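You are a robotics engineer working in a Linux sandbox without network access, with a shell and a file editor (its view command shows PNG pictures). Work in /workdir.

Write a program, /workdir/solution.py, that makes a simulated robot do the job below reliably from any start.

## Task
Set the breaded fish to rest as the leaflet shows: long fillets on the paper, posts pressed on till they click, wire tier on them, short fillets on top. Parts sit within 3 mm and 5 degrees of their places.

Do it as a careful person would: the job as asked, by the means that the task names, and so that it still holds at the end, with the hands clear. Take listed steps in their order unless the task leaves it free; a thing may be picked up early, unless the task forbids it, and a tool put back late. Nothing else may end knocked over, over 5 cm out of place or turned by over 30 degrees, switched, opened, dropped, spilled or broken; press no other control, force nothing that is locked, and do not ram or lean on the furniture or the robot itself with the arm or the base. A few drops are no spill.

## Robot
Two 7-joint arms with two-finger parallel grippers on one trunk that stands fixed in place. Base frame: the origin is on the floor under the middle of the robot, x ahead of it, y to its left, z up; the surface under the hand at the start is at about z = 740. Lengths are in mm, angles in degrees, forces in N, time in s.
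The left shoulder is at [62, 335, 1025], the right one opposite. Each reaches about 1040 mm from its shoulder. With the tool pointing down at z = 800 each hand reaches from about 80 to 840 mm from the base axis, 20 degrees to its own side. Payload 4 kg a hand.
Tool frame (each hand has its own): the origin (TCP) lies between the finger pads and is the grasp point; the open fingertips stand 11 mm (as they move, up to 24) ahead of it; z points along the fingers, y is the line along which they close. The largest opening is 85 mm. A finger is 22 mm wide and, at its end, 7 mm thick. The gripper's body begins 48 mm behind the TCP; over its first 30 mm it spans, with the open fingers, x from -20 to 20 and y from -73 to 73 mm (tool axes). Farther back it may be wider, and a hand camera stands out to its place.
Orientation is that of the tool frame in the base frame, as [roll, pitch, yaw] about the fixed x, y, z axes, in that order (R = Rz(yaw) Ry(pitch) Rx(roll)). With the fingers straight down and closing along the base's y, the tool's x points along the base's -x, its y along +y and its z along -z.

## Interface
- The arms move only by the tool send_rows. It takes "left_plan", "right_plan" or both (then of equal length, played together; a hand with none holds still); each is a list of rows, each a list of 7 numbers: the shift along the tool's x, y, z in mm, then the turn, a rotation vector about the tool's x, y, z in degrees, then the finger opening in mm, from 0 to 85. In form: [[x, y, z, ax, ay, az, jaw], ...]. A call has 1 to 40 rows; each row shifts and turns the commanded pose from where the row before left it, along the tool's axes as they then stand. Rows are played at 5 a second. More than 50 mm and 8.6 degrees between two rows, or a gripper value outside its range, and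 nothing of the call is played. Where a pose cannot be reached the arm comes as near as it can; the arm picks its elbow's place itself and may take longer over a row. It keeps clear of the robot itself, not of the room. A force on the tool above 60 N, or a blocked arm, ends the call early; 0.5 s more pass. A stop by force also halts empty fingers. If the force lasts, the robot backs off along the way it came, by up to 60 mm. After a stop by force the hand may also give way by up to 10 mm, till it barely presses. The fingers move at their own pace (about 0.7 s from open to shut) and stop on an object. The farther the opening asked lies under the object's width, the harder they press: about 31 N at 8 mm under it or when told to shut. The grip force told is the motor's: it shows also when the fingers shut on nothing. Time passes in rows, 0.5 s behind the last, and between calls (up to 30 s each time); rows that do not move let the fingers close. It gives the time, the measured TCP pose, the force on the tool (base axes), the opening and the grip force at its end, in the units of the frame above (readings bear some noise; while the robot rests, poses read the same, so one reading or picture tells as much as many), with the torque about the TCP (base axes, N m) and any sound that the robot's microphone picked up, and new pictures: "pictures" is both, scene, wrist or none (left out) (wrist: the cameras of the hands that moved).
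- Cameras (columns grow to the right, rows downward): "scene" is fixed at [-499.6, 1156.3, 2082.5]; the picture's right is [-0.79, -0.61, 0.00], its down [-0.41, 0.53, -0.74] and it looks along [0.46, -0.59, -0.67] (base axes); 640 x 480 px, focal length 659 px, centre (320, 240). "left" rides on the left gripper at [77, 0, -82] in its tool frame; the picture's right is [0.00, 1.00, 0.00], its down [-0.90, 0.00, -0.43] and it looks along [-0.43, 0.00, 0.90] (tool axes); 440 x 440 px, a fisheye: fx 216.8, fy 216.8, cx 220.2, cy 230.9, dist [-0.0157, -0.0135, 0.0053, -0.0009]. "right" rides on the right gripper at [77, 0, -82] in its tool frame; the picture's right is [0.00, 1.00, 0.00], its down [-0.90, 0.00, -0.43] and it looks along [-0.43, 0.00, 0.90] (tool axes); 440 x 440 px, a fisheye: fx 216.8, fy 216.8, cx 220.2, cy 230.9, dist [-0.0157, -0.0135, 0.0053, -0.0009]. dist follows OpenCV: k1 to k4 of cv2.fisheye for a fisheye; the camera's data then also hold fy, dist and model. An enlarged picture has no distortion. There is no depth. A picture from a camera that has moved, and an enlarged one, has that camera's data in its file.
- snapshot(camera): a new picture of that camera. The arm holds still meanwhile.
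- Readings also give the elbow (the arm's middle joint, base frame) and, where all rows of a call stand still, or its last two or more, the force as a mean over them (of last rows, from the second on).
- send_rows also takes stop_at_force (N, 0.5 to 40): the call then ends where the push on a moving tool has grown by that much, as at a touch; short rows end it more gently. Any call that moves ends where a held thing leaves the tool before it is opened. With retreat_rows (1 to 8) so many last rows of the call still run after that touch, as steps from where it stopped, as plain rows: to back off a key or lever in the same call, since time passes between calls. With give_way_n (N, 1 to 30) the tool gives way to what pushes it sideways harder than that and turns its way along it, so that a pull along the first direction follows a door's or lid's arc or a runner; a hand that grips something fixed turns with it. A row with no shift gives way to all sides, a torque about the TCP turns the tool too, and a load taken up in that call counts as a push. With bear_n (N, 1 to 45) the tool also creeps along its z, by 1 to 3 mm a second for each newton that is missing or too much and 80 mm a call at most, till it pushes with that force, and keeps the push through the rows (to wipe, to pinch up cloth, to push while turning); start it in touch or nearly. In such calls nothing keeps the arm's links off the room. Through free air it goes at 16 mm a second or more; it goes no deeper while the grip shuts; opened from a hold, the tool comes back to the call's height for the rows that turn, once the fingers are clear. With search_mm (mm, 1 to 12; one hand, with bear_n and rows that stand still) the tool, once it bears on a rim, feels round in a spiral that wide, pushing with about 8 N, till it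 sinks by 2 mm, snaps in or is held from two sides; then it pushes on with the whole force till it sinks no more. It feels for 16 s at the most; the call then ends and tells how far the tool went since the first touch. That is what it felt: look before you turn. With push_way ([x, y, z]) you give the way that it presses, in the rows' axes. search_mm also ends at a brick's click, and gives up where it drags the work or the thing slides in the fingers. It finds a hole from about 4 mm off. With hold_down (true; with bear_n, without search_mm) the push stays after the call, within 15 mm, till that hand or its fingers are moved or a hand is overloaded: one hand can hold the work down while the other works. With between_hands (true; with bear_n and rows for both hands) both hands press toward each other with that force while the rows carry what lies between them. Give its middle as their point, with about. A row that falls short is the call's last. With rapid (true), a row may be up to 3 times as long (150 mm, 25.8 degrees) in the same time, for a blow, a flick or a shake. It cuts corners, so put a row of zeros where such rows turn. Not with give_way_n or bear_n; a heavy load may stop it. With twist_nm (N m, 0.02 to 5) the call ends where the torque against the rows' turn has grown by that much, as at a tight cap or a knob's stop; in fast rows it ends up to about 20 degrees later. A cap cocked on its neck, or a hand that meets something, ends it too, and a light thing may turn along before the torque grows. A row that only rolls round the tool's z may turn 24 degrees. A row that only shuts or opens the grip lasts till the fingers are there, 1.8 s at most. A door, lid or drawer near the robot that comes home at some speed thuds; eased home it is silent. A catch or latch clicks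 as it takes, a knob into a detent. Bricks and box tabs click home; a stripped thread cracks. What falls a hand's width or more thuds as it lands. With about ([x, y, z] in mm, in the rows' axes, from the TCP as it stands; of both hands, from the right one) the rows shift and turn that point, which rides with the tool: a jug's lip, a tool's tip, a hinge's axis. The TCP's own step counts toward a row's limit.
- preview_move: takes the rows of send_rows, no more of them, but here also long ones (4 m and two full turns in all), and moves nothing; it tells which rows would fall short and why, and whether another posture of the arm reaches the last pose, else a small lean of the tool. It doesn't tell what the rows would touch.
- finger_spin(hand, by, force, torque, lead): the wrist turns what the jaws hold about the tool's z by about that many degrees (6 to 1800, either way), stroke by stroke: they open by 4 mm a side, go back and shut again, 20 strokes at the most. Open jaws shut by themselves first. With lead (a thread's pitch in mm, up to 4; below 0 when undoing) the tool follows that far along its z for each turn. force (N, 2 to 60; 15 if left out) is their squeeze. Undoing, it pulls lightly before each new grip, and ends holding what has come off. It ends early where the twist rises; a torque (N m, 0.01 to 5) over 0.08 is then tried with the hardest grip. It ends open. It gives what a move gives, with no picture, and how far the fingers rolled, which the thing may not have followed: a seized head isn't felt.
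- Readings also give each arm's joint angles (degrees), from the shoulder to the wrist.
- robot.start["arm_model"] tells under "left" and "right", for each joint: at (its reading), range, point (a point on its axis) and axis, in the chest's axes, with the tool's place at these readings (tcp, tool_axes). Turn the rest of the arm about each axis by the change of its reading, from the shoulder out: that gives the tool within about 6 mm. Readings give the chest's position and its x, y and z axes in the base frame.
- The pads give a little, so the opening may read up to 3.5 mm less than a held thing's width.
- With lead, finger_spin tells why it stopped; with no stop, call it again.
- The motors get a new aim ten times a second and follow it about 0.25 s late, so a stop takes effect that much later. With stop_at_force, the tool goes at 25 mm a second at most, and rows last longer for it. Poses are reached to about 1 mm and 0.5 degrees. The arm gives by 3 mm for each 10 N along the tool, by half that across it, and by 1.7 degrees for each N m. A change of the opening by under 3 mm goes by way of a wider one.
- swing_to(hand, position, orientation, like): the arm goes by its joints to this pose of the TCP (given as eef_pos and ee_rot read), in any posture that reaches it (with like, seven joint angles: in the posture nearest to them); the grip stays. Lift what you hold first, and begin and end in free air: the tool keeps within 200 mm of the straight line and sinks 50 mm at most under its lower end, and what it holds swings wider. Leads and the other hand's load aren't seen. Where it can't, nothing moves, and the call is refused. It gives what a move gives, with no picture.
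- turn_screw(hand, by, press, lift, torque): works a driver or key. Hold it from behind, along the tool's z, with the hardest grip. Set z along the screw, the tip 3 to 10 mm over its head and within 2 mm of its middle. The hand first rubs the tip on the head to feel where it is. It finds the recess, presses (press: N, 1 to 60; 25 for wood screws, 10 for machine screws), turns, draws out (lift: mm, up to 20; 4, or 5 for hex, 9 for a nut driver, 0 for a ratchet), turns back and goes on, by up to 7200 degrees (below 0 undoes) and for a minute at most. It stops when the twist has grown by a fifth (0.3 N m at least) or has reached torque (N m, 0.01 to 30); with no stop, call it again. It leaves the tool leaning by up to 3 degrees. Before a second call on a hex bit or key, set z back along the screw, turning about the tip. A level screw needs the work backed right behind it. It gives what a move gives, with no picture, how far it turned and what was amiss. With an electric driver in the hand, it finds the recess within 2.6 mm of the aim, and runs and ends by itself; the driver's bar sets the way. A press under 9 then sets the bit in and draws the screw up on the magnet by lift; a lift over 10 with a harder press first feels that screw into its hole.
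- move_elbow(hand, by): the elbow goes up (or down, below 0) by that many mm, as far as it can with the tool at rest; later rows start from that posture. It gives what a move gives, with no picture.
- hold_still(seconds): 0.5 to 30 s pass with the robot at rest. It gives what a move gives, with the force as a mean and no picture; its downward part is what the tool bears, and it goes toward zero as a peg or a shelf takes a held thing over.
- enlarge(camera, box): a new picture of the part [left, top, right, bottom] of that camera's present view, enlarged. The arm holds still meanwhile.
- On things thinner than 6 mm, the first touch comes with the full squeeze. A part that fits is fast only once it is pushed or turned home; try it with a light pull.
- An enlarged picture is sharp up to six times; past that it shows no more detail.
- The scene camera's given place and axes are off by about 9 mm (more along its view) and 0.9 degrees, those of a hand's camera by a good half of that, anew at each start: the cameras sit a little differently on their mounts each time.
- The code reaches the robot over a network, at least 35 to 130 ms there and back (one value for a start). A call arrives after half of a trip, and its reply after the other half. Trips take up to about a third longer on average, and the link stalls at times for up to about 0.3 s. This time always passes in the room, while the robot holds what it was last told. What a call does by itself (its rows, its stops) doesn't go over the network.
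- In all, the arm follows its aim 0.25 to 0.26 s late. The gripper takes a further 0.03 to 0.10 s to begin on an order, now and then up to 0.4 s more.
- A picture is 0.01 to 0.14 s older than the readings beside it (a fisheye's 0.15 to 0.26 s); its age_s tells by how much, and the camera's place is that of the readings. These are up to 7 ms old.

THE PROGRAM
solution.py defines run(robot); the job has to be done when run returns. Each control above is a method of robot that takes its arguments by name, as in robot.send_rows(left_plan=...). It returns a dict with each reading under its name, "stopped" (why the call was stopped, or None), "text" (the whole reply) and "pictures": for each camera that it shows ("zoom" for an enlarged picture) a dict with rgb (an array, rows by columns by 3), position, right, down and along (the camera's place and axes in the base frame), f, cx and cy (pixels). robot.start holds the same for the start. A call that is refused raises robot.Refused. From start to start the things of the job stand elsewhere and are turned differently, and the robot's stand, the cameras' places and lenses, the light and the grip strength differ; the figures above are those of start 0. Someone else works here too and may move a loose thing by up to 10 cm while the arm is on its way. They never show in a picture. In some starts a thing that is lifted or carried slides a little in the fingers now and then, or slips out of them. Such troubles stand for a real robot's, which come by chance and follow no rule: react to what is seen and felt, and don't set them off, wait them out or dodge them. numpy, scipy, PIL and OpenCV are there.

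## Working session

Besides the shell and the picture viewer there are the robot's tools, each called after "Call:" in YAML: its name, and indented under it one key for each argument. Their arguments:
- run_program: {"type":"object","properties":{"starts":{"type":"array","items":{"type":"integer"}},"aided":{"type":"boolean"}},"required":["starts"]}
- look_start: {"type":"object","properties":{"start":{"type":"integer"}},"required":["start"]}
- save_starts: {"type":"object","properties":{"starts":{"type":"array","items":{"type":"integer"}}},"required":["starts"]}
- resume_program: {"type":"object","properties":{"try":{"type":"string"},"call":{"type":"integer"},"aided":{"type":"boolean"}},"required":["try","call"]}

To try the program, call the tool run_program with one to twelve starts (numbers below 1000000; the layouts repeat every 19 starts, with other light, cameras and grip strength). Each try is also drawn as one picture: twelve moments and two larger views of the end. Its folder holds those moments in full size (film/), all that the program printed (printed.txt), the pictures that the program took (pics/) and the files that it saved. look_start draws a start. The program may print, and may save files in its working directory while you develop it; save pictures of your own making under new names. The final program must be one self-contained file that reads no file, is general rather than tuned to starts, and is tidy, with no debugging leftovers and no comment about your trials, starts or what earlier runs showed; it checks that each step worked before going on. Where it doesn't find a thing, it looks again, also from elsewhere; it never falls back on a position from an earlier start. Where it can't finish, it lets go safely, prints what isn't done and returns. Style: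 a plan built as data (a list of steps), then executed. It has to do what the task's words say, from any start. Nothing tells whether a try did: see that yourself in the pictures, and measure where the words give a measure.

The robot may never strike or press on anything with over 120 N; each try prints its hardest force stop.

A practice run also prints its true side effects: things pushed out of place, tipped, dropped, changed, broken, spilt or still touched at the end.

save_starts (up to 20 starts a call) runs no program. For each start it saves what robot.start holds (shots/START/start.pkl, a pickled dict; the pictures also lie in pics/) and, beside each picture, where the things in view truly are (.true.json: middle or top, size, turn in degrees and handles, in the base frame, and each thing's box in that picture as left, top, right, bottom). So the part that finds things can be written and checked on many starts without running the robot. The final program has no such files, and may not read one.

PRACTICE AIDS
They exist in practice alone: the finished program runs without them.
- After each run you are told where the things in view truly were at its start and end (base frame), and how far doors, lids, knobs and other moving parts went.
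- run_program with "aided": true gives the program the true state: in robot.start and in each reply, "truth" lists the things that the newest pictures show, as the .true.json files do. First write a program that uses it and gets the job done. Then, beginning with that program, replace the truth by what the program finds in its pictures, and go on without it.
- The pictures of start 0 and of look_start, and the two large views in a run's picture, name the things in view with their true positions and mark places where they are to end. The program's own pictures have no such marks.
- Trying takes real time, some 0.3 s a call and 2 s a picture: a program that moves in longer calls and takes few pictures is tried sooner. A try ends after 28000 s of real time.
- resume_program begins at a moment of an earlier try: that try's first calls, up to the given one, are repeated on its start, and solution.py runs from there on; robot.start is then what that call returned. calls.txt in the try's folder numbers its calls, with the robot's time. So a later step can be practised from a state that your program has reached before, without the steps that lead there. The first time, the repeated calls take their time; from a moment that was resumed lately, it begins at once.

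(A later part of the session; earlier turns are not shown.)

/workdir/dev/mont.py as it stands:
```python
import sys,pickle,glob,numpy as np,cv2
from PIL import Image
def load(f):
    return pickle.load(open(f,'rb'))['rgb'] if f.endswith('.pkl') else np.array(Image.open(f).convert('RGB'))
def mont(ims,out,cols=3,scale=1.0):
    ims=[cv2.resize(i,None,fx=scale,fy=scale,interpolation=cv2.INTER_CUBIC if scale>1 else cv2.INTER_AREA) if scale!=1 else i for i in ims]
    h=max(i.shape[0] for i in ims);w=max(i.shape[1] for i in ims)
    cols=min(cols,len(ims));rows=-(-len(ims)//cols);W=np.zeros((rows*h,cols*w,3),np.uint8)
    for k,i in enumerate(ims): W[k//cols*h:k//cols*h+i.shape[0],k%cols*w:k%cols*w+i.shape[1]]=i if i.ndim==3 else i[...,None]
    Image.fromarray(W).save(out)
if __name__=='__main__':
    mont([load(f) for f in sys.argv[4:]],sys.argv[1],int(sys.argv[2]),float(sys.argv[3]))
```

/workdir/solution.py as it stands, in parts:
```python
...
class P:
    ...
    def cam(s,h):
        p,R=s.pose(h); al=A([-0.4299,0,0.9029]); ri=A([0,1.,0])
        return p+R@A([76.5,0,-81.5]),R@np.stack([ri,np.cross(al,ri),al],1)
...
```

Call:
run_program:
  starts: [17]
  aided: true

```text
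start 17: the program ran to its end; ended at 95 s after 87 calls; force stops 0; side effects: none; picture: runs/006_start17/film.png
truly, at the start (base frame, mm): lined resting pan middle [566.0, 53.0, 750.0], turned -92.0 degrees; upper wire tier middle [613.0, 484.0, 769.0], turned -30.0 degrees; long breaded fillet middle [645.0, -203.0, 762.0], turned -88.0 degrees; long breaded fillet middle [618.0, -266.0, 762.0], turned 88.0 degrees; long breaded fillet middle [626.0, -334.0, 762.0], turned -92.0 degrees; long breaded fillet middle [679.0, -480.0, 750.0], turned -93.0 degrees; short breaded fillet middle [479.0, -198.0, 762.0], turned -87.0 degrees; short breaded fillet middle [471.0, -266.0, 762.0], turned 88.0 degrees; short breaded fillet middle [369.0, -259.0, 750.0], turned -170.0 degrees; short breaded fillet middle [489.0, -419.0, 762.0], turned 109.0 degrees; rack post middle [383.0, 60.0, 776.0], turned -120.0 degrees; rack post middle [735.0, 223.0, 776.0], turned 13.0 degrees; rack post middle [722.0, -13.0, 776.0], turned -47.0 degrees; rack post middle [529.0, 227.0, 762.0], turned -20.0 degrees; black dredging tray middle [560.0, -300.0, 756.0], turned -90.0 degrees; white drying board middle [564.0, 405.0, 750.0], turned -85.0 degrees
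truly, at the end (base frame, mm): lined resting pan middle [566.0, 53.0, 750.0], turned -92.0 degrees; upper wire tier middle [613.0, 484.0, 769.0], turned -30.0 degrees; long breaded fillet middle [645.0, -203.0, 762.0], turned -88.0 degrees; long breaded fillet middle [618.0, -266.0, 762.0], turned 88.0 degrees; long breaded fillet middle [626.0, -334.0, 762.0], turned -92.0 degrees; long breaded fillet middle [680.0, -507.0, 750.0], turned -101.0 degrees; short breaded fillet middle [479.0, -198.0, 762.0], turned -87.0 degrees; short breaded fillet middle [471.0, -266.0, 762.0], turned 88.0 degrees; short breaded fillet middle [369.0, -259.0, 750.0], turned -170.0 degrees; rack post middle [383.0, 60.0, 776.0], turned -120.0 degrees; rack post middle [735.0, 223.0, 776.0], turned 13.0 degrees; rack post middle [722.0, -13.0, 776.0], turned -47.0 degrees; rack post middle [529.0, 227.0, 762.0], turned -20.0 degrees; white drying board middle [564.0, 405.0, 750.0], turned -85.0 degrees; black dredging tray middle [560.0, -300.0, 756.0], turned -90.0 degrees
, 0), ([680.0, -507.0, 750.0], -101.0, 0)]
go right [ 480. -300. 1000.] err [-0.1 -0.7 -1.6] [-0.3 -0.1  0.1] q [6.3, 17.7, 3.1, 94.2, -0.7, 68.0, -2.9] F [0.3, 0.3, -0.8] T [-0.01, -0.01, -0.01] w 85.1 0.0 t 73.5 
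go left [560. 230. 900.] err [ 1.1 -1.3  0. ] [-0.2  0.1  0. ] q [-4.3, 37.9, -26.1, 85.0, 17.7, 61.4, 154.4] F [1.0, -0.8, 0.1] T [0.09, 0.0, -0.02] w 85.4 0.1 t 75.0 
hold [560.8, 228.8, 900.8] [180.0, 0.0, -180.0] [-0.2, -0.3, 0.3] [0.01, 0.02, 0.0] 85.4 
post [([383.0, 60.0, 776.0], -120.0, 0), ([735.0, 223.0, 776.0], 13.0, 0), ([722.0, -13.0, 776.0], -47.0, 0), ([529.0, 227.0, 762.0], -20.0, 68)]
go left [450. 120. 950.] err [-0.1 -0.2 -0.1] [ 0.3 -0.2  0.1] q [24.5, 23.7, -5.6, 95.2, 2.9, 61.3, 58.9] F [0.3, 0.9, 1.1] T [0.0, -0.02, -0.02] w 85.4 0.2 t 79.2 
go right [ 480. -250. 1000.] err [ 0.2 -1.  -2.4] [-0.3 -0.   0.3] q [24.2, 19.0, 18.4, 93.4, -6.1, 68.7, -94.2] F [-0.1, 0.1, 0.3] T [-0.02, 0.0, 0.04] w 85.1 0.1 t 82.3 
go right [ 450.   -65.2 1065.6] err [-0.7 -0.3 -2.6] [-0.2   0.23  0.33] q [6.3, 18.6, 6.2, 106.8, -61.8, 71.6, -59.6] F [-0.3, 0.5, -1.3] T [0.01, -0.01, -0.05] w 85.1 0.0 t 85.0 
grip left 85 85.4 0.0 [0.2, -1.0, -0.2] 
hold [449.9, 119.6, 950.1] [-179.9, 0.2, -90.1] [-0.1, 0.1, -0.8] [0.01, 0.0, -0.01] 85.4 
(array([449.9, 119.6, 950.1]), array([[-0.00174532, -0.99999694,  0.00175142],
       [-0.99999238,  0.00175142,  0.00348759],
       [-0.00349065, -0.00174532, -0.99999238]]))
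grip left 50 50.6 0.1 [0.6, 0.4, 0.8] 
hold [449.9, 119.6, 950.1] [-179.9, 0.2, -90.1] [0.0, -0.7, -0.6] [-0.01, 0.0, 0.0] 50.6 
(array([449.9, 119.6, 950.1]), array([[-0.00174532, -0.99999694,  0.00175142],
       [-0.99999238,  0.00175142,  0.00348759],
       [-0.00349065, -0.00174532, -0.99999238]]))
grip left 20 20.4 0.0 [-0.7, 0.0, -0.5] 
hold [449.9, 119.6, 950.1] [-179.9, 0.2, -90.1] [-0.2, 0.6, -0.6] [0.01, 0.03, 0.01] 20.4 
(array([449.9, 119.6, 950.1]), array([[-0.00174532, -0.99999694,  0.00175142],
       [-0.99999238,  0.00175142,  0.00348759],
       [-0.00349065, -0.00174532, -0.99999238]]))
go left [450. 120. 950.] err [ 0.1 -0.1  0.6] [-0.2 -0.2 -0.2] q [8.6, 26.2, -28.4, 94.8, 13.6, 62.3, 139.4] F [0.2, -0.1, -0.3] T [-0.01, -0.01, 0.01] w 20.4 0.2 t 94.3 
hold [450.0, 119.6, 950.6] [-179.8, 0.2, 179.9] [0.7, 0.4, -0.3] [0.04, 0.0, 0.04] 20.4 
(array([450. , 119.6, 950.6]), array([[-0.99999238,  0.0017575 ,  0.00348453],
       [ 0.00174532,  0.99999236, -0.00349674],
       [-0.00349065, -0.00349063, -0.99998782]]))
```

```bash
cd /workdir/runs/006_start17; cut -c1-420 printed.txt | grep -v -E "^(left_|chest|STOP)"; python3 ../../dev/mont.py ../../my/a.png 3 1.2 p00*.pkl
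```

```text
hold [444.1, 119.5, 1054.1] [180.0, 0.0, 180.0] [0.0, 0.2, 0.0] [0.01, -0.02, 0.03] 85.4 
post [([383.0, 60.0, 776.0], -120.0, 0), ([735.0, 223.0, 776.0], 13.0, 0), ([722.0, -13.0, 776.0], -47.0, 0), ([529.0, 227.0, 762.0], -20.0, 68)]
{'stopped': None, 'text': 'right hand would fall short: row 1 (row 1: joint 6, 7 at its end (1 is at the shoulder); short by 1.0 mm and 37.0 degrees; another posture of the arm reaches the last pose)', 'right hand would fall short': 'row 1 (row 1: joint 6, 7 at its end (1 is at the shoulder); short by 1.0 mm and 37.0 degrees; another posture of the arm reaches the last pose)', 'truth': [{'name': 'lined resting pan', 
{'stopped': None, 'text': 'every row is in reach', 'every row is in reach': '', 'truth': [{'name': 'lined resting pan', 'centre': [566.0, 53.0, 750.0], 'size': [325.0, 212.0, 20.0], 'yaw': -92.0, 'tilt': 0, 'foot_top_z': [740.0, 759.0]}, {'name': 'upper wire tier', 'centre': [613.0, 484.0, 769.0], 'size': [301.0, 187.0, 43.0], 'yaw': -30.0, 'tilt': 0, 'foot_top_z': [748.0, 791.0]}, {'name': 'long breaded fillet', 'ce
{'stopped': None, 'text': 'right hand would fall short: row 2 (row 2: joint 7 at its end (1 is at the shoulder); short by 207.0 mm and 0.0 degrees; no clear posture reaches the last pose from here)', 'right hand would fall short': 'row 2 (row 2: joint 7 at its end (1 is at the shoulder); short by 207.0 mm and 0.0 degrees; no clear posture reaches the last pose from here)', 'truth': [{'name': 'lined resting pan', 'cen
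{'stopped': None, 'text': 'right hand would fall short: row 1 (row 1: joint 6, 7 at its end (1 is at the shoulder); short by 105.0 mm and 0.0 degrees; another posture of the arm reaches the last pose)', 'right hand would fall short': 'row 1 (row 1: joint 6, 7 at its end (1 is at the shoulder); short by 105.0 mm and 0.0 degrees; another posture of the arm reaches the last pose)', 'truth': [{'name': 'lined resting pan'
go right [ 500. -350. 1000.] err [-0.4 -0.6  0.3] [0.2 0.2 0. ] q [18.9, 21.6, 31.1, 90.8, -11.8, 71.0, -75.6] F [0.3, 0.7, 0.0] T [-0.05, 0.01, 0.01] w 85.3 0.1 t 6.3 
go right [ 500. -350. 1000.] err [ 0.  -0.3  0.3] [-0.2  0.1  0.3] q [5.5, 20.3, 11.5, 90.4, -4.1, 69.9, 7.0] F [-0.8, -0.6, -0.8] T [0.0, -0.02, 0.01] w 85.3 0.0 t 9.2 
[206.4, -321.9, 1419.9]
time: 10.1
right_eef_pos: [500.0, -350.5, 1000.3]
right_ee_rot: [179.9, 0.1, 0.0]
right_ft_force: [-0.7, 0.6, -0.3]
right_wrist_torque: [-0.01, 0.0, -0.01]
right_grip_width: 85.3
right_finger_force: 0.0
right_joint angles: [5.6, 20.3, 11.6, 90.3, -4.1, 69.9, 6.8]
right_elbow: [206.4, -321.9, 1419.9]
right hand out of reach, approached as far as the arm can: row 1
go right [ 520. -300.  900.] err [0.3 0.3 0.1] [-0.1  0.1 -0.1] q [10.1, 29.3, 9.6, 96.4, -5.6, 54.9, 1.3] F [-0.8, 0.2, 0.4] T [-0.01, 0.02, 0.0] w 85.3 0.1 t 11.2 
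    [0.3 0.2 0. ]
    [-0.7  0.1  0.2]
    [-0.4 -0.9  0.1]
go right [ 560. -330.  880.] err [-0.2  0.3  0.1] [ 0.   0.1 -0.1] q [6.5, 35.2, 10.6, 89.9, -7.4, 55.7, 6.3] F [-0.1, -0.5, 0.2] T [0.01, -0.02, 0.03] w 85.3 0.0 t 14.4 
    [-0.2  0.2  0.4]
    [-0.3  0.3  0.3]
    [-0.5  0.4 -0.8]
go right [ 480. -280.  890.] err [-1.   0.9  0.9] [-0.1 -0.2 -0.1] q [14.4, 25.6, 10.5, 105.1, -5.7, 49.6, -1.3] F [-1.4, -0.5, 0.2] T [0.0, -0.02, -0.01] w 85.3 0.1 t 17.7 
    [ 0.9 -0.1  0. ]
    [-0.3 -0.6 -0.4]
    [-0.3  0.4  0. ]
go right [ 555. -180.  830.] err [-0.5  0.8  0. ] [-0.1  0.1 -0.1] q [22.3, 41.1, 9.0, 89.1, -7.6, 50.4, -10.8] F [-0.5, 0.7, 0.3] T [0.0, 0.02, -0.01] w 0.3 25.1 t 21.4 
probe 35 [547.0, -176.4, 775.7] [-0.3, 0.1, 0.3]
probe 28 [548.8, -171.5, 775.9] [-1.1, 0.0, 0.7]
probe 24 [548.3, -166.4, 775.8] [-0.3, -0.1, 1.4]
probe 20 [547.5, -162.3, 775.8] [-0.9, -0.8, 1.2]
probe 16 [547.7, -159.1, 775.9] [0.4, -0.9, 0.4]
probe 12 [548.2, -154.1, 790.0] [-1.0, 0.2, 0.9]
probe 8 [547.7, -150.4, 795.0] [0.0, -0.7, 0.4]
probe 2 [549.0, -143.9, 795.8] [-0.5, -0.3, 0.9]
probe -4 [548.3, -138.7, 795.7] [0.4, -0.8, 1.6]
probe -8 [546.9, -133.7, 790.0] [-0.5, 0.5, 2.3]
go right [ 600. -480.  830.] err [ 1.7 -0.4 -0.9] [0.3 0.1 0.1] q [-12.8, 46.1, 5.5, 78.3, -5.1, 55.9, 19.6] F [1.2, -0.1, -0.8] T [-0.01, 0.0, 0.0] w 0.3 25.6 t 56.8 
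go right [ 600. -490.  790.] err [ 1.6 -0.1  0. ] [0.1 0.1 0.2] q [-13.8, 49.6, 5.2, 79.4, -5.2, 51.4, 20.7] F [1.1, 1.0, 0.0] T [0.02, -0.02, -0.02] w 0.3 25.1 t 57.7 
go right [ 600. -490.  750.] err [ 1.  -0.1 13.9] [0.1 0.1 0.2] q [-13.9, 51.9, 5.0, 80.2, -5.4, 48.2, 20.9] F [-0.1, -0.5, 0.2] T [0.01, -0.01, -0.01] w 0.3 25.5 t 59.6 
go right [ 600. -490.  830.] err [ 0.5 -1.6 -1.3] [ 0.1 -0.2 -0.2] q [-13.9, 46.2, 5.4, 78.3, -4.8, 55.6, 20.1] F [-0.3, -1.0, -0.1] T [0.04, -0.02, 0.0] w 0.3 25.4 t 61.3 
go right [ 679. -480.  830.] err [ 0.2 -2.1  0.2] [ 0.1 -0.2 -0.3] q [-11.6, 55.6, 5.7, 57.5, -5.2, 67.0, 16.6] F [0.7, 0.0, 0.1] T [0.01, 0.04, 0.01] w 0.3 24.7 t 63.0 
go right [ 679. -480.  795.] err [-0.1 -1.6  0.3] [ 0.1 -0.1 -0.3] q [-11.6, 57.9, 5.5, 59.3, -5.3, 62.9, 16.7] F [-0.2, -0.7, -0.3] T [0.0, 0.02, 0.0] w 0.3 25.5 t 63.9 
go right [ 679. -480.  770.] err [ 0.  -1.7 13.8] [ 0.1 -0.1 -0.3] q [-11.6, 58.8, 5.4, 59.6, -5.4, 61.7, 16.7] F [-0.6, 0.2, 0.5] T [0.01, 0.05, 0.03] w 0.3 24.9 t 65.3 
[679.7, -510.8, 783.5] [0.1, 1.2, 3.7] 
go right [ 679.7 -510.8  823.5] err [-0.3 -1.2 -2.1] [-0.1  0.1 -0. ] q [-14.4, 57.3, 5.3, 55.3, -5.0, 67.4, 18.9] F [0.1, -0.3, -0.6] T [-0.01, 0.0, -0.01] w 85.1 0.1 t 69.7 
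go right [ 620. -480.  900.] err [ 0.2 -0.2 -2.6] [-0.1  0.1  0.1] q [-12.5, 43.5, 5.3, 69.6, -4.1, 66.9, 17.7] F [-0.7, 0.2, 0.2] T [0.02, 0.01, -0.01] w 85.1 0.1 t 71.6 
long [([645.0, -203.0, 762.0], -88.0, 0), ([618.0, -266.0, 762.0], 88.0, 0), ([626.0, -334.0, 762.0], -92.0, 0), ([680.0, -507.0, 750.0], -101.0, 0)]
go right [ 480. -300. 1000.] err [-0.1 -0.7 -1.6] [-0.3 -0.1  0.1] q [6.3, 17.7, 3.1, 94.2, -0.7, 68.0, -2.9] F [0.3, 0.3, -0.8] T [-0.01, -0.01, -0.01] w 85.1 0.0 t 73.5 
go left [560. 230. 900.] err [ 1.1 -1.3  0. ] [-0.2  0.1  0. ] q [-4.3, 37.9, -26.1, 85.0, 17.7, 61.4, 154.4] F [1.0, -0.8, 0.1] T [0.09, 0.0, -0.02] w 85.4 0.1 t 75.0 
hold [560.8, 228.8, 900.8] [180.0, 0.0, -180.0] [-0.2, -0.3, 0.3] [0.01, 0.02, 0.0] 85.4 
post [([383.0, 60.0, 776.0], -120.0, 0), ([735.0, 223.0, 776.0], 13.0, 0), ([722.0, -13.0, 776.0], -47.0, 0), ([529.0, 227.0, 762.0], -20.0, 68)]
go left [450. 120. 950.] err [-0.1 -0.2 -0.1] [ 0.3 -0.2  0.1] q [24.5, 23.7, -5.6, 95.2, 2.9, 61.3, 58.9] F [0.3, 0.9, 1.1] T [0.0, -0.02, -0.02] w 85.4 0.2 t 79.2 
go right [ 480. -250. 1000.] err [ 0.2 -1.  -2.4] [-0.3 -0.   0.3] q [24.2, 19.0, 18.4, 93.4, -6.1, 68.7, -94.2] F [-0.1, 0.1, 0.3] T [-0.02, 0.0, 0.04] w 85.1 0.1 t 82.3 
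go right [ 450.   -65.2 1065.6] err [-0.7 -0.3 -2.6] [-0.2   0.23  0.33] q [6.3, 18.6, 6.2, 106.8, -61.8, 71.6, -59.6] F [-0.3, 0.5, -1.3] T [0.01, -0.01, -0.05] w 85.1 0.0 t 85.0 
grip left 85 85.4 0.0 [0.2, -1.0, -0.2] 
hold [449.9, 119.6, 950.1] [-179.9, 0.2, -90.1] [-0.1, 0.1, -0.8] [0.01, 0.0, -0.01] 85.4 
(array([449.9, 119.6, 950.1]), array([[-0.00174532, -0.99999694,  0.00175142],
       [-0.99999238,  0.00175142,  0.00348759],
       [-0.00349065, -0.00174532, -0.99999238]]))
grip left 50 50.6 0.1 [0.6, 0.4, 0.8] 
hold [449.9, 119.6, 950.1] [-179.9, 0.2, -90.1] [0.0, -0.7, -0.6] [-0.01, 0.0, 0.0] 50.6 
(array([449.9, 119.6, 950.1]), array([[-0.00174532, -0.99999694,  0.00175142],
       [-0.99999238,  0.00175142,  0.00348759],
       [-0.00349065, -0.00174532, -0.99999238]]))
grip left 20 20.4 0.0 [-0.7, 0.0, -0.5] 
hold [449.9, 119.6, 950.1] [-179.9, 0.2, -90.1] [-0.2, 0.6, -0.6] [0.01, 0.03, 0.01] 20.4 
(array([449.9, 119.6, 950.1]), array([[-0.00174532, -0.99999694,  0.00175142],
       [-0.99999238,  0.00175142,  0.00348759],
       [-0.00349065, -0.00174532, -0.99999238]]))
go left [450. 120. 950.] err [ 0.1 -0.1  0.6] [-0.2 -0.2 -0.2] q [8.6, 26.2, -28.4, 94.8, 13.6, 62.3, 139.4] F [0.2, -0.1, -0.3] T [-0.01, -0.01, 0.01] w 20.4 0.2 t 94.3 
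hold [450.0, 119.6, 950.6] [-179.8, 0.2, 179.9] [0.7, 0.4, -0.3] [0.04, 0.0, 0.04] 20.4 
(array([450. , 119.6, 950.6]), array([[-0.99999238,  0.0017575 ,  0.00348453],
       [ 0.00174532,  0.99999236, -0.00349674],
       [-0.00349065, -0.00349063, -0.99998782]]))
```

View /workdir/my/a.png

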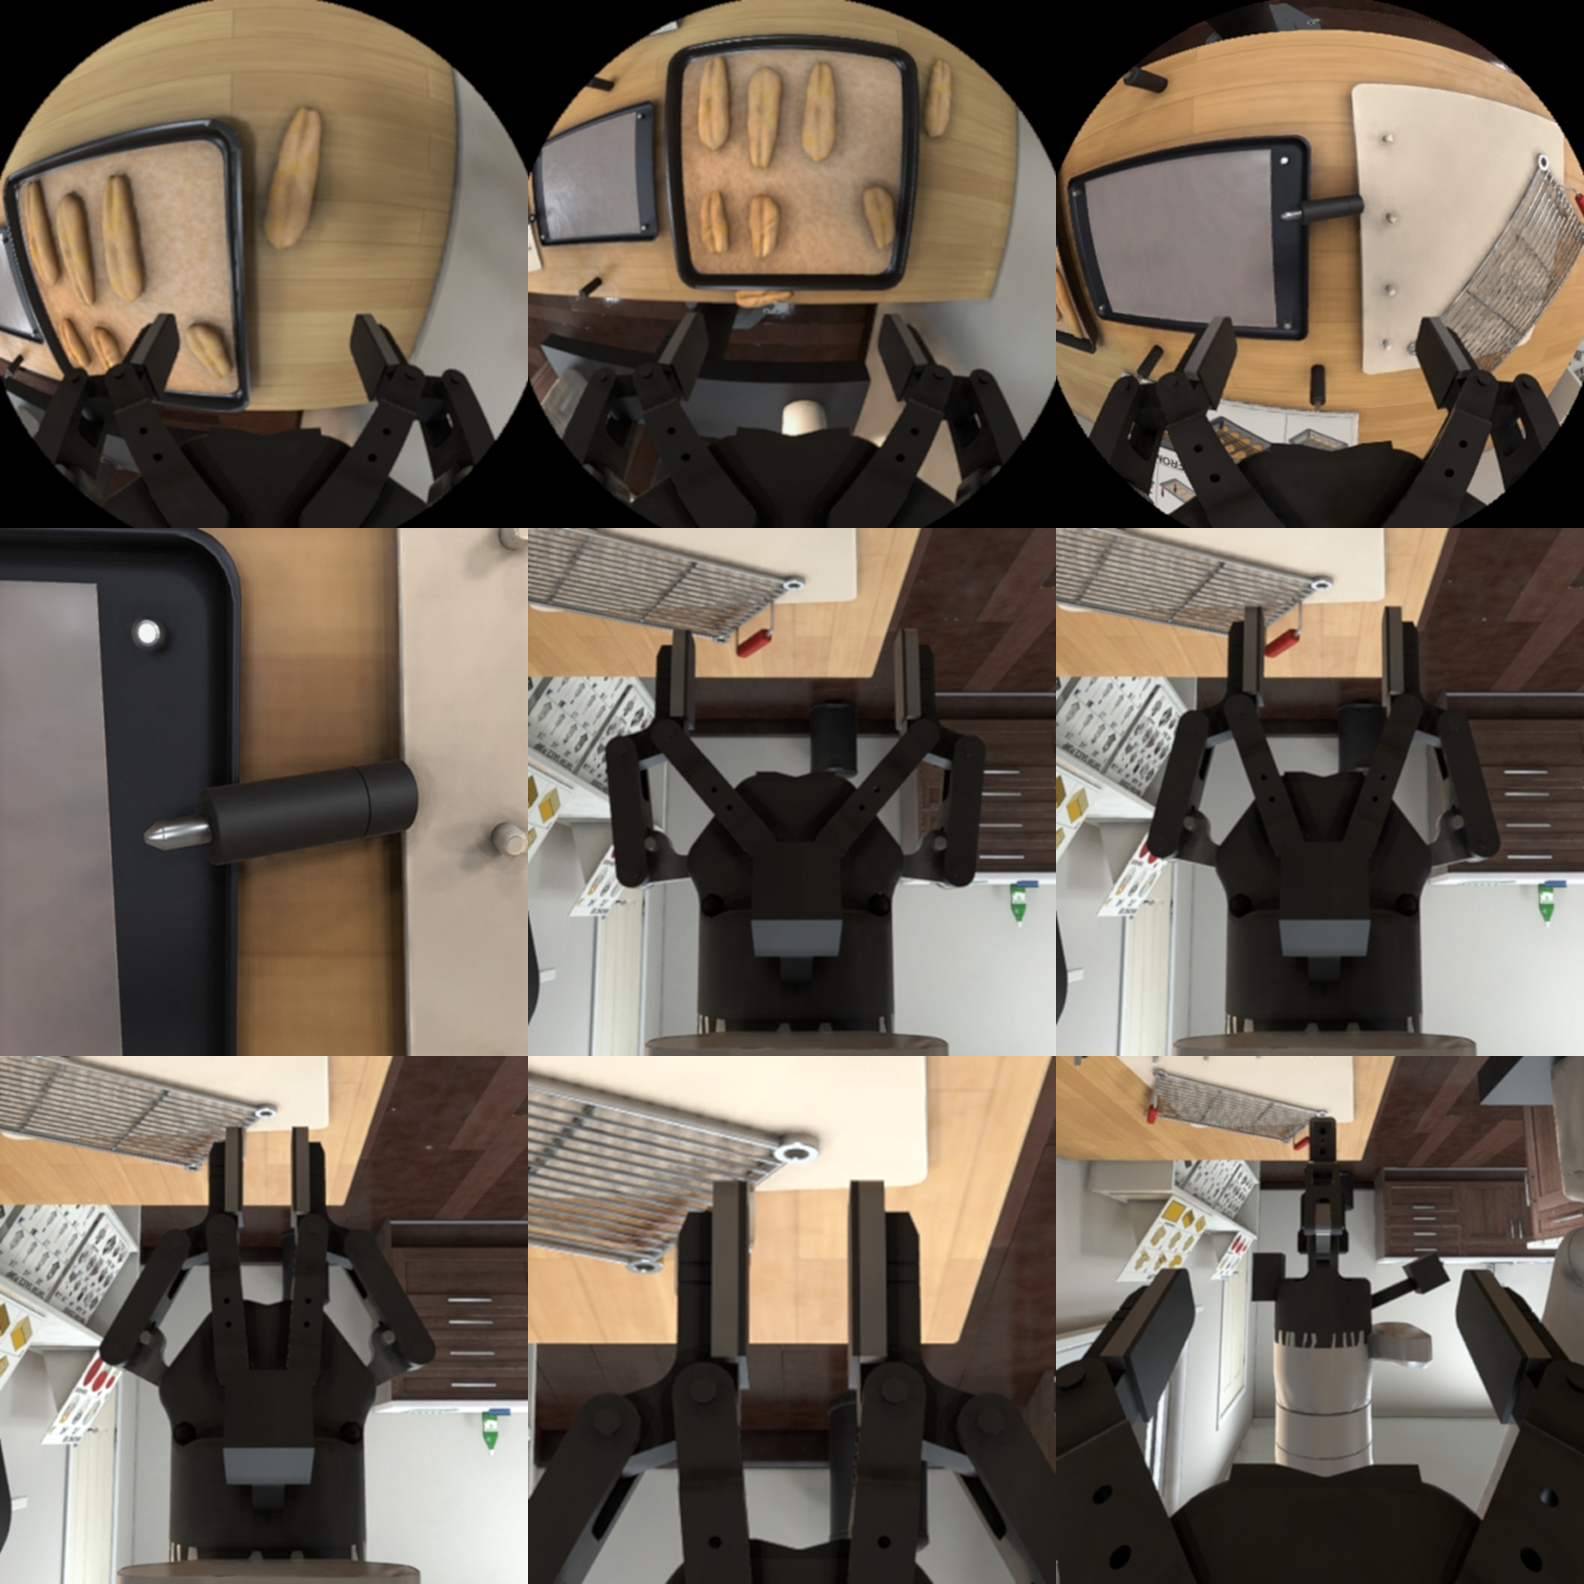

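```bash
cd /workdir; cat > dev/truth.py <<'EOF'
import json,glob
def things(s):
    T={}
    for f in glob.glob(f'/workdir/shots/{s}/pics/*.true.json'):
        for t in json.load(open(f))['things']: T[(t['name'],tuple(t['centre']))]=t
    return list(T.values())
EOF
cd dev; python3 -c "
from truth import *
import numpy as np
for s in range(19):
    T=things(s); L=[t for t in T if 'leaflet' in t['name']]
    print(s,len(T),[(t['centre'],t['yaw']) for t in L])
"; python3 - <<'EOF'
import sys; sys.path.insert(0,'/workdir/dev')
from mont import *
mont([load(f'/workdir/shots/{s}/pics/000_left.png') for s in (1,2,3,4,7,8,10,11,12,13,14,16)],'/workdir/my/a.png',4,0.9)
EOF
```

```text
0 16 [([805.0, 139.0, 873.0], -80.0)]
1 16 []
2 16 []
3 16 []
4 16 []
5 16 [([806.0, -7.0, 873.0], -77.0)]
6 15 []
7 15 []
8 15 []
9 15 []
10 15 []
11 16 []
12 16 [([787.0, 218.0, 873.0], -93.0)]
13 16 []
14 15 []
15 16 []
16 16 [([794.0, 114.0, 873.0], -86.0)]
17 16 []
18 16 []
```

View /workdir/my/a.png

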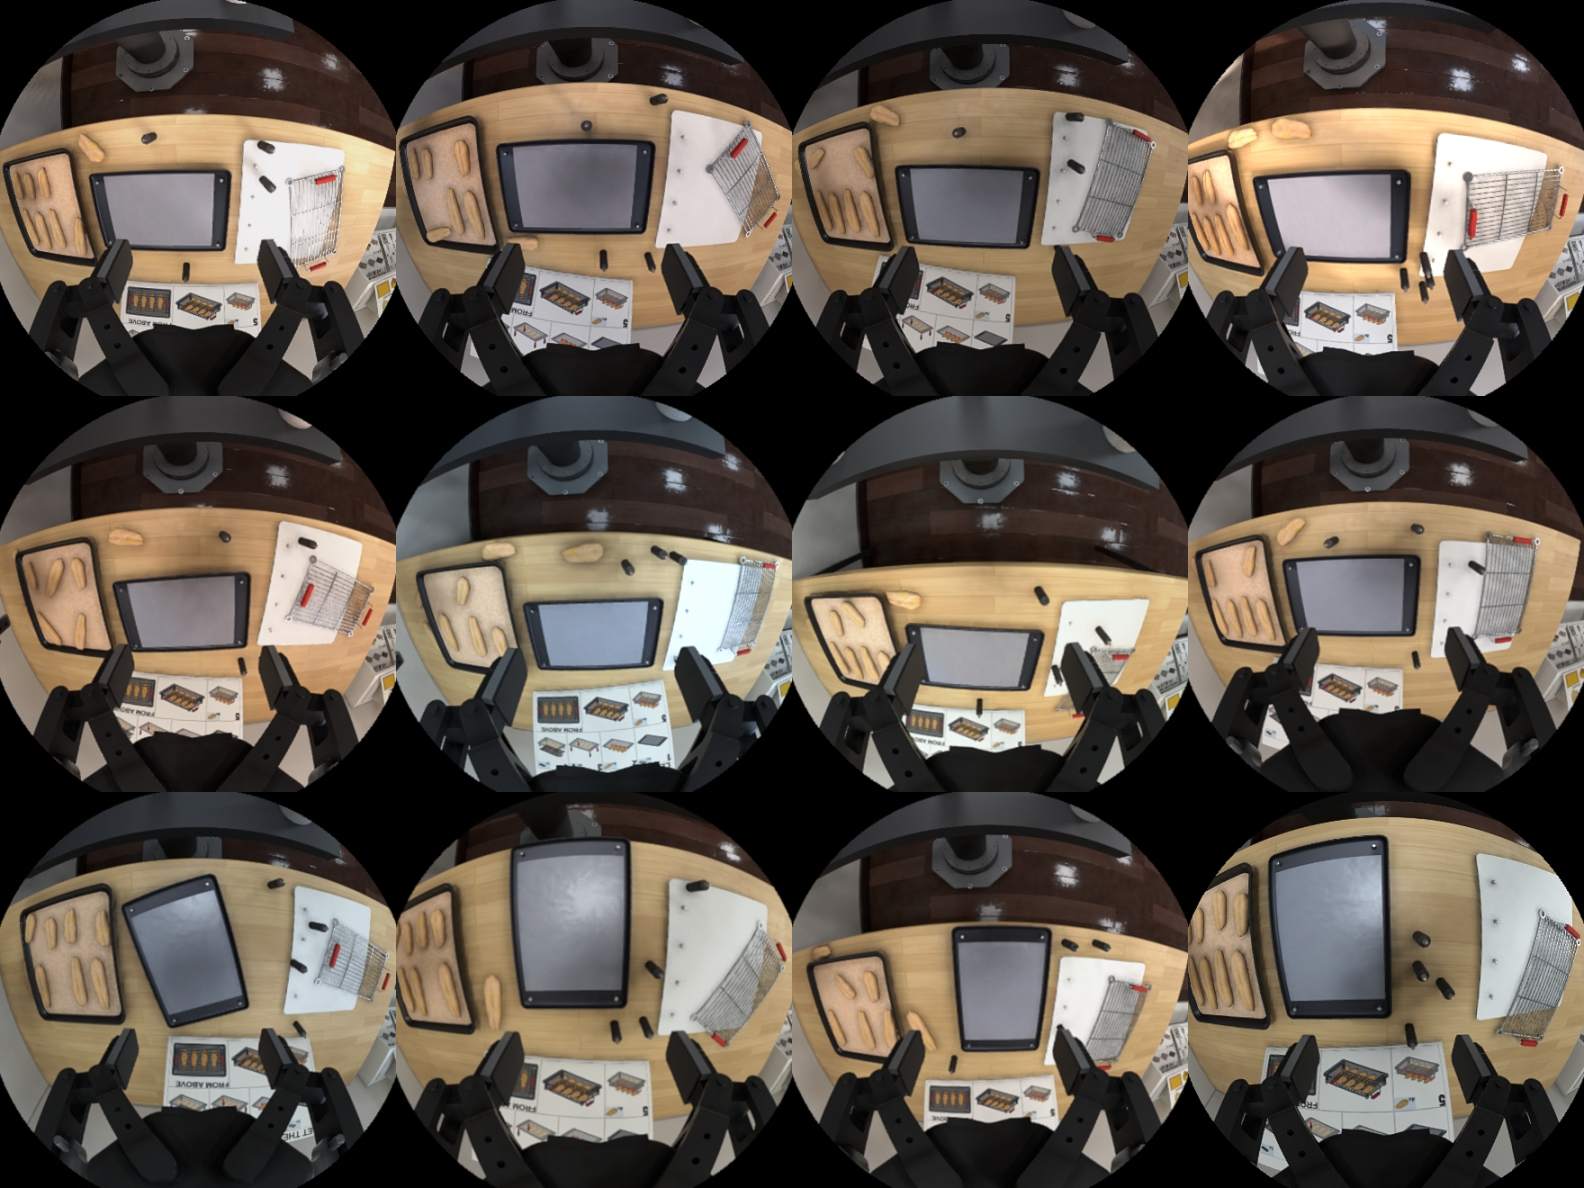

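```bash
df -h /workdir | tail -1; du -sh /workdir; cd /workdir/dev && cat > a_core.py <<'EOF'
"""Set breaded fish to rest on a two-tier stand, as the leaflet shows.

Lengths are in mm, angles in degrees, forces in N. A pose is a 4x4 matrix in the
base frame. Every thing has its own frame with the origin in the middle of its foot.
"""
import itertools
from dataclasses import dataclass

import cv2
import numpy as np
from scipy.ndimage import gaussian_filter1d, map_coordinates
from scipy.optimize import least_squares
from scipy.spatial.transform import Rotation


class Trouble(Exception):
    """An attempt did not work; the step may be tried again."""


# ---------------------------------------------------------------- geometry

UP = np.array([0.0, 0.0, 1.0])


def shift(x=0.0, y=0.0, z=0.0):
    pose = np.eye(4)
    pose[:3, 3] = x, y, z
    return pose


def turn(x=0.0, y=0.0, z=0.0):
    pose = np.eye(4)
    pose[:3, :3] = Rotation.from_rotvec([x, y, z], degrees=True).as_matrix()
    return pose


def flat(x, y, z, yaw):
    return shift(x, y, z) @ turn(z=yaw)


def pointing(yaw=0.0, lean=0.0):
    """Fingers down; a positive lean tips the wrist over the way that raises the camera."""
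    return turn(z=yaw) @ turn(y=180.0 + lean)


def inverse(pose):
    return np.linalg.inv(pose)


def apply(pose, points):
    return np.asarray(points, float) @ pose[:3, :3].T + pose[:3, 3]


def raised(pose, height):
    return shift(z=height) @ pose


def unit(vector):
    return vector / (np.linalg.norm(vector, axis=-1, keepdims=True) + 1e-12)


def wrap(angle):
    return (angle + 180.0) % 360.0 - 180.0


def rotvec(pose):
    return Rotation.from_matrix(pose[:3, :3]).as_rotvec(degrees=True)


def yaw_of(pose):
    """The turn about the vertical, read from the y axis."""
    return np.degrees(np.arctan2(-pose[0, 1], pose[1, 1]))


def tilt_of(pose):
    return np.degrees(np.arccos(np.clip(pose[2, 2], -1.0, 1.0)))


def apart(a, b):
    """The level distance between two poses."""
    return float(np.linalg.norm(a[:2, 3] - b[:2, 3]))


def mismatch(a, b):
    """The distance and the angle between two poses."""
    return np.linalg.norm(a[:3, 3] - b[:3, 3]), np.linalg.norm(rotvec(inverse(a) @ b))


def lattice(xs, ys, z=0.0):
    x, y = np.meshgrid(xs, ys)
    return np.stack([x, y, np.full(x.shape, float(z))], -1)


def fingertip(jaw):
    """How far the fingertips stand ahead of the TCP at this opening."""
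    return 11.0 + 0.94 * (np.sqrt(57.15 ** 2 - (jaw / 2.0 - 4.9) ** 2) - 43.0)


def hand_boxes(jaw):
    """The hand as boxes (low corner, high corner) in the tool frame, folded at y = 0."""
    tip, pad = fingertip(jaw), jaw / 2.0
    return np.array([
        [[-11, pad, tip - 38], [11, pad + 7, tip]],
        [[-9, pad, tip - 38], [9, pad + 14, tip - 6]],
        [[-20, -9, -60], [20, min(pad + 42, 73), tip - 36]],
        [[-20, -9, -110], [20, 73, -48]],
        [[-55, -9, -320], [45, 47, -62]],
        [[40, -9, -180], [90, 47, -138]],
        [[62, -9, -120], [106, 17, -74]]], float)


EOF
cat > b_arm.py <<'EOF'
# ---------------------------------------------------------------- the arms

OPEN = 85.0


class Arm:
    """One arm with its hand and camera."""

    def __init__(self, robot, side, readings):
        self.robot, self.side, self.readings = robot, side, readings
        self.outward = 1.0 if side == "left" else -1.0
        self.aim = self.pose
        self.jaw = min(self.width, OPEN)
        self.mount = np.eye(4)
        model = robot.start["arm_model"][side]
        joints = np.array(model["point"])
        self.shoulder = joints[1] @ np.array(readings["chest axes"]) + readings["chest position"]
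        self.upper = np.linalg.norm(joints[3] - joints[1])
        self.fore = np.linalg.norm(joints[5] - joints[3])
        self.hand = np.linalg.norm(model["tcp"] - joints[5])
        self.roll_sign = np.sign(np.dot(model["axis"][6], self.pose[:3, 2]))
        hinge = np.array(model["axis"][5]) * np.sign(model["at"][5])
        self.roll_zero = model["at"][6] - self._roll(hinge, self.pose)

    @property
    def pose(self):
        pose = shift(*self.readings[self.side + "_eef_pos"])
        angles = self.readings[self.side + "_ee_rot"]
        pose[:3, :3] = Rotation.from_euler("xyz", angles, degrees=True).as_matrix()
        return pose

    @property
    def width(self):
        return float(self.readings[self.side + "_grip_width"])

    @property
    def force(self):
        return np.array(self.readings[self.side + "_ft_force"], float)

    def _roll(self, hinge, pose):
        return self.roll_sign * np.degrees(np.arctan2(hinge @ pose[:3, 0], hinge @ pose[:3, 1]))

    def posture(self, pose):
        """With the elbow up: the room left in the joints (0 at the edge of use), and joint 7."""
        span = pose[:3, 3] - self.hand * pose[:3, 2] - self.shoulder
        length = np.linalg.norm(span)
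        cos = np.clip((self.fore ** 2 + length ** 2 - self.upper ** 2) / (2 * self.fore * length), -1, 1)
        ahead = span / length
        across = unit(np.cross(UP, ahead))
        forearm = ahead * cos - np.cross(ahead, across) * np.sqrt(1 - cos ** 2)
        hinge = unit(np.cross(forearm, pose[:3, 2]))
        bend = np.degrees(np.arccos(np.clip(forearm @ pose[:3, 2], -1, 1)))
        roll = wrap(self.roll_zero + self._roll(hinge, pose))
        room = min((self.upper + self.fore - 14 - length) / 2, (length - 265) / 2,
                   (np.hypot(*span[:2]) - 150) / 2, 112 - bend, bend - 10,
                   60 * (hinge @ across + 0.3), 162 - abs(roll))
        return room, roll

    def room(self, *poses):
        return min(self.posture(pose)[0] for pose in poses)

    def sweep(self, start, goal, roll):
        """The turn about the vertical from start, with joint 7 at roll, that keeps joint 7 in range."""
        short = wrap(yaw_of(goal) - yaw_of(start))
        by_joint = -self.roll_sign * (self.posture(goal)[1] - roll)
        return short + 360.0 * round((by_joint - short) / 360.0)

    @staticmethod
    def between(start, goal, sweep, share, load=None):
        """A pose on the way. A load (its pose in the tool frame) goes straight and keeps its tilt."""
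        if load is None:
            ends = [rotvec(p @ inverse(pointing(yaw_of(p)))) for p in (start, goal)]
            pose = turn(*(ends[0] + share * (ends[1] - ends[0]))) @ pointing(yaw_of(start) + share * sweep)
            point = np.zeros(3)
        else:
            rest = rotvec(inverse(start) @ turn(z=-sweep) @ goal)
            pose = turn(z=share * sweep) @ start @ turn(*(share * rest))
            point = load[:3, 3]
        pose[:3, 3] = (1 - share) * apply(start, point) + share * apply(goal, point) - pose[:3, :3] @ point
        return pose

    def room_between(self, start, goal, load):
        sweep = self.sweep(start, goal, self.posture(start)[1])
        return self.room(*(self.between(start, goal, sweep, s, load) for s in np.linspace(0, 1, 7)))

    def leg(self, start, goal, sweep, pace, load=None):
        """The poses of the rows from start to goal, easing in and out."""
        reach = 0.0 if load is None else np.linalg.norm(load[:2, 3]) * np.radians(abs(sweep))
        angle = abs(sweep) + np.linalg.norm(rotvec(inverse(start) @ turn(z=-sweep) @ goal))
        lean = np.degrees(np.arccos(np.clip(-min(start[2, 2], goal[2, 2], key=abs), -1, 1)))
        need = max((mismatch(start, goal)[0] + reach) / pace, angle * (1 + lean / 90) / min(7.5, pace / 4))
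        count = int(np.ceil(need)) + (2 if need > 1 else 0) or 1
        steps = np.minimum(np.minimum(np.arange(1, count + 1), np.arange(count, 0, -1)), 2)
        return [self.between(start, goal, sweep, s, load) for s in np.cumsum(steps) / steps.sum()]

    def call(self, control, **arguments):
        reply = getattr(self.robot, control)(**arguments)
        self.readings.update({key: value for key, value in reply.items() if key != "pictures"})
        return reply

    def play(self, poses, **options):
        """Send the poses as rows. Returns the last reply."""
        for first in range(0, len(poses), 40):
            rows = []
            for pose in poses[first:first + 40]:
                step = inverse(self.aim) @ pose
                rows.append([*map(float, step[:3, 3]), *map(float, rotvec(step)), float(self.jaw)])
                self.aim = pose
            reply = self.call("send_rows", **{self.side + "_plan": rows}, **options)
            if reply["stopped"] or "bear_n" in options:
                self.aim = self.pose
                break
        return reply

    def move(self, *goals, pace=45.0, load=None):
        """Go through free air by way of these poses and come to rest."""
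        roll = self.readings[self.side + "_joint angles"][6]
        poses, start = [], self.aim
        for goal in goals:
            poses += self.leg(start, goal, self.sweep(start, goal, roll), pace, load)
            start, roll = goal, self.posture(goal)[1]
        for _ in range(3):
            reply = self.play(poses + [start] * 2)
            if reply["stopped"]:
                raise Trouble(f"the {self.side} arm was stopped: {reply['stopped']}")
            distance, angle = mismatch(self.pose, start)
            if distance < 4.0 and angle < 2.0:
                return
            self.aim = self.pose
            poses = self.leg(self.aim, start, wrap(yaw_of(start) - yaw_of(self.aim)), 20.0, load)
        raise Trouble(f"the {self.side} arm fell short of its goal")

    def settle(self, goal, within=0.5):
        """Take out the small error that the arm comes to rest with."""
        for _ in range(4):
            error = goal[:3, 3] - self.pose[:3, 3]
            if np.linalg.norm(error[:2]) < within:
                return
            self.play([shift(*(0.8 * error)) @ self.aim] * 2)

    def feel(self, goal, force):
        """Go slowly in a straight line; True where a touch ended the move."""
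        sweep = wrap(yaw_of(goal) - yaw_of(self.aim))
        count = int(mismatch(self.aim, goal)[0] / 4.0) + 1
        poses = [self.between(self.aim, goal, sweep, (i + 1) / count, np.eye(4)) for i in range(count)]
        return bool(self.play(poses, stop_at_force=force)["stopped"])

    def grip(self, jaw):
        self.jaw = float(np.clip(jaw, 0.0, OPEN))
        self.play([self.aim])

    def snapshot(self):
        return View(self.call("snapshot", camera=self.side)["pictures"][self.side], self)

    def enlarge(self, points):
        """A sharper picture of the part of the view that holds these points."""
        whole = View(self.robot.start["pictures"][self.side], self)
        whole.given = self.pose @ self.nominal
        pixels = np.clip(whole.project(points), 30, np.array(whole.size) - 30)
        low, high = pixels.min(0), pixels.max(0)
        half = max((high - low).max() / 2, 30.0)
        middle = np.clip((low + high) / 2, half, np.array(whole.size) - half)
        box = [float(v) for v in (*(middle - half), *(middle + half))]
        return View(self.call("enlarge", camera=self.side, box=box)["pictures"]["zoom"], self)

    @property
    def nominal(self):
        """The camera's pose in the tool frame, as it is given."""
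        start = Arm(self.robot, self.side, self.robot.start)
        return inverse(start.pose) @ View(self.robot.start["pictures"][self.side], start).given


EOF
cat > c_view.py <<'EOF'
# ---------------------------------------------------------------- pictures

class View:
    """A picture of a hand camera, with where the camera and the hand stood."""

    def __init__(self, picture, arm):
        self.arm, self.tool, self.boxes = arm, arm.pose, hand_boxes(min(arm.width, OPEN))[:3]
        self.given = shift(*picture["position"])
        axes = np.stack([picture["right"], picture["down"], picture["along"]], 1)
        self.given[:3, :3] = Rotation.from_matrix(axes).as_matrix()
        self.focal = np.array([picture["f"], picture.get("fy", picture["f"])], float)
        self.centre = np.array([picture["cx"], picture["cy"]], float)
        self.dist = picture["dist"] if picture.get("model") == "fisheye" else None
        self.rgb = np.asarray(picture["rgb"])
        self.size = self.rgb.shape[1::-1]

    @property
    def camera(self):
        return self.given @ self.arm.mount

    def project(self, points):
        local = apply(inverse(self.camera), points)
        if self.dist is None:
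            scale = 1.0 / np.maximum(local[..., 2], 1e-3)
        else:
            radius = np.hypot(local[..., 0], local[..., 1]) + 1e-9
            angle = np.arctan2(radius, local[..., 2])
            scale = angle * np.polyval([*self.dist[::-1], 1.0], angle ** 2) / radius
        return self.centre + self.focal * local[..., :2] * scale[..., None]

    def sees(self, points, margin=2.0):
        """Which points lie in the picture and are not hidden by the hand."""
        pixels = self.project(points)
        seen = ((pixels > 2) & (pixels < np.array(self.size) - 3)).all(-1)
        seen &= unit(apply(inverse(self.camera), points))[..., 2] > 0.5
        eye = apply(inverse(self.tool), self.camera[:3, 3])
        rays = apply(inverse(self.tool), points) - eye + 1e-9
        for (low, high), mirror in itertools.product(self.boxes, ([1, 1, 1], [1, -1, 1])):
            a, b = ((low - margin) * mirror - eye) / rays, ((high + margin) * mirror - eye) / rays
            enter, leave = np.minimum(a, b).max(-1), np.maximum(a, b).min(-1)
            seen &= ~((enter < leave) & (enter > 0) & (enter < 1))
        return seen

    def colours(self, pixels):
        """The logarithms of red, green and blue at an array of pixels with two leading axes."""
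        image = np.log(self.rgb.astype(np.float32) + 8.0)
        u, v = pixels[..., 0].astype(np.float32), pixels[..., 1].astype(np.float32)
        return cv2.remap(image, u, v, cv2.INTER_LINEAR, borderMode=cv2.BORDER_REPLICATE)


EOF
cat > rec.py <<'EOF'
import pickle as _pickle
class Recorder:
    """Development only: keeps every call and reply."""
    def __init__(self, robot):
        self._r=robot; self.start=robot.start; self.Refused=robot.Refused; self.log=[('start',{},self._pack(robot.start),'')]; self.tag=''
    def _pack(self,r):
        r=dict(r)
        r['pictures']={c:{**p,'rgb':cv2.imencode('.png',np.ascontiguousarray(p['rgb']))[1].tobytes()} for c,p in (r.get('pictures') or {}).items()}
        return r
    def __getattr__(self,n):
        f=getattr(self._r,n)
        def g(**k):
            r=f(**k); self.log.append((n,k,self._pack(r),self.tag)); return r
        return g
    def save(self): _pickle.dump(self.log,open('log.pkl','wb'))
EOF
cat > p4.py <<'EOF'
def run(robot):
    robot=Recorder(robot)
    try: go(robot)
    finally: robot.save()
def go(robot):
    rd=dict(robot.start); L,R=Arm(robot,'left',rd),Arm(robot,'right',rd)
    def rep(a,g): print(a.side,g[:3,3].round(),'room,roll',np.round(a.posture(g)),'q',rd[a.side+'_joint angles'],'elbow',rd[a.side+'_elbow'],rd['time'])
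    def mv(a,g): a.move(g); rep(a,g)
    robot.tag='survey'
    mv(R,shift(323,-450,1000)@pointing(180)); R.snapshot()
    for x,y in ((323,50),(563,50),(563,300),(563,550),(323,550),(323,300)):
        mv(L,shift(x,y,1000)@pointing(180)); L.snapshot()
    for x,y in ((563,-450),(563,-200),(323,-200)):
        mv(R,shift(x,y,1000)@pointing(180)); R.snapshot()
    T=robot.start['truth']
    pan=[t for t in T if 'pan' in t['name']][0]; c=np.array(pan['centre'])
    robot.tag='calib'
    for a in (L,R):
        az=np.degrees(np.arctan2(*(c-a.shoulder)[1::-1]))
        for yaw,lean,d in ((180,25,230),(90,0,260),(270,0,260),(40,-25,280),(320,-25,280),(180,45,300)):
            g=pointing(az+yaw,lean); cam=g@a.nominal
            g[:3,3]=c-d*cam[:3,2]-cam[:3,3]
            if a.room(g)<0: print('skip',yaw,lean,a.posture(g)); continue
            mv(a,g); a.snapshot()
        mv(a,shift(323,a.outward*450,1000)@pointing(180))
    robot.tag='fillet'
    F=[t for t in T if 'fillet' in t['name']]
    F.sort(key=lambda t:t['centre'][2])
    for t in F[:2]+[t for t in F[2:] if 'long' in t['name']][-1:]+[t for t in F[2:] if 'short' in t['name']][-1:]:
        gs=[shift(*t['centre'])@shift(z=100)@pointing(t['yaw']+k) for k in (90,-90)]
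        g=max(gs,key=R.room)
        if R.room(g)<0: continue
        mv(R,g); R.snapshot()
EOF
cat a_core.py b_arm.py c_view.py rec.py p4.py > ../solution.py
```

```text
/dev/vda        252G  1.5G   80G   2% /
128M	/workdir
```

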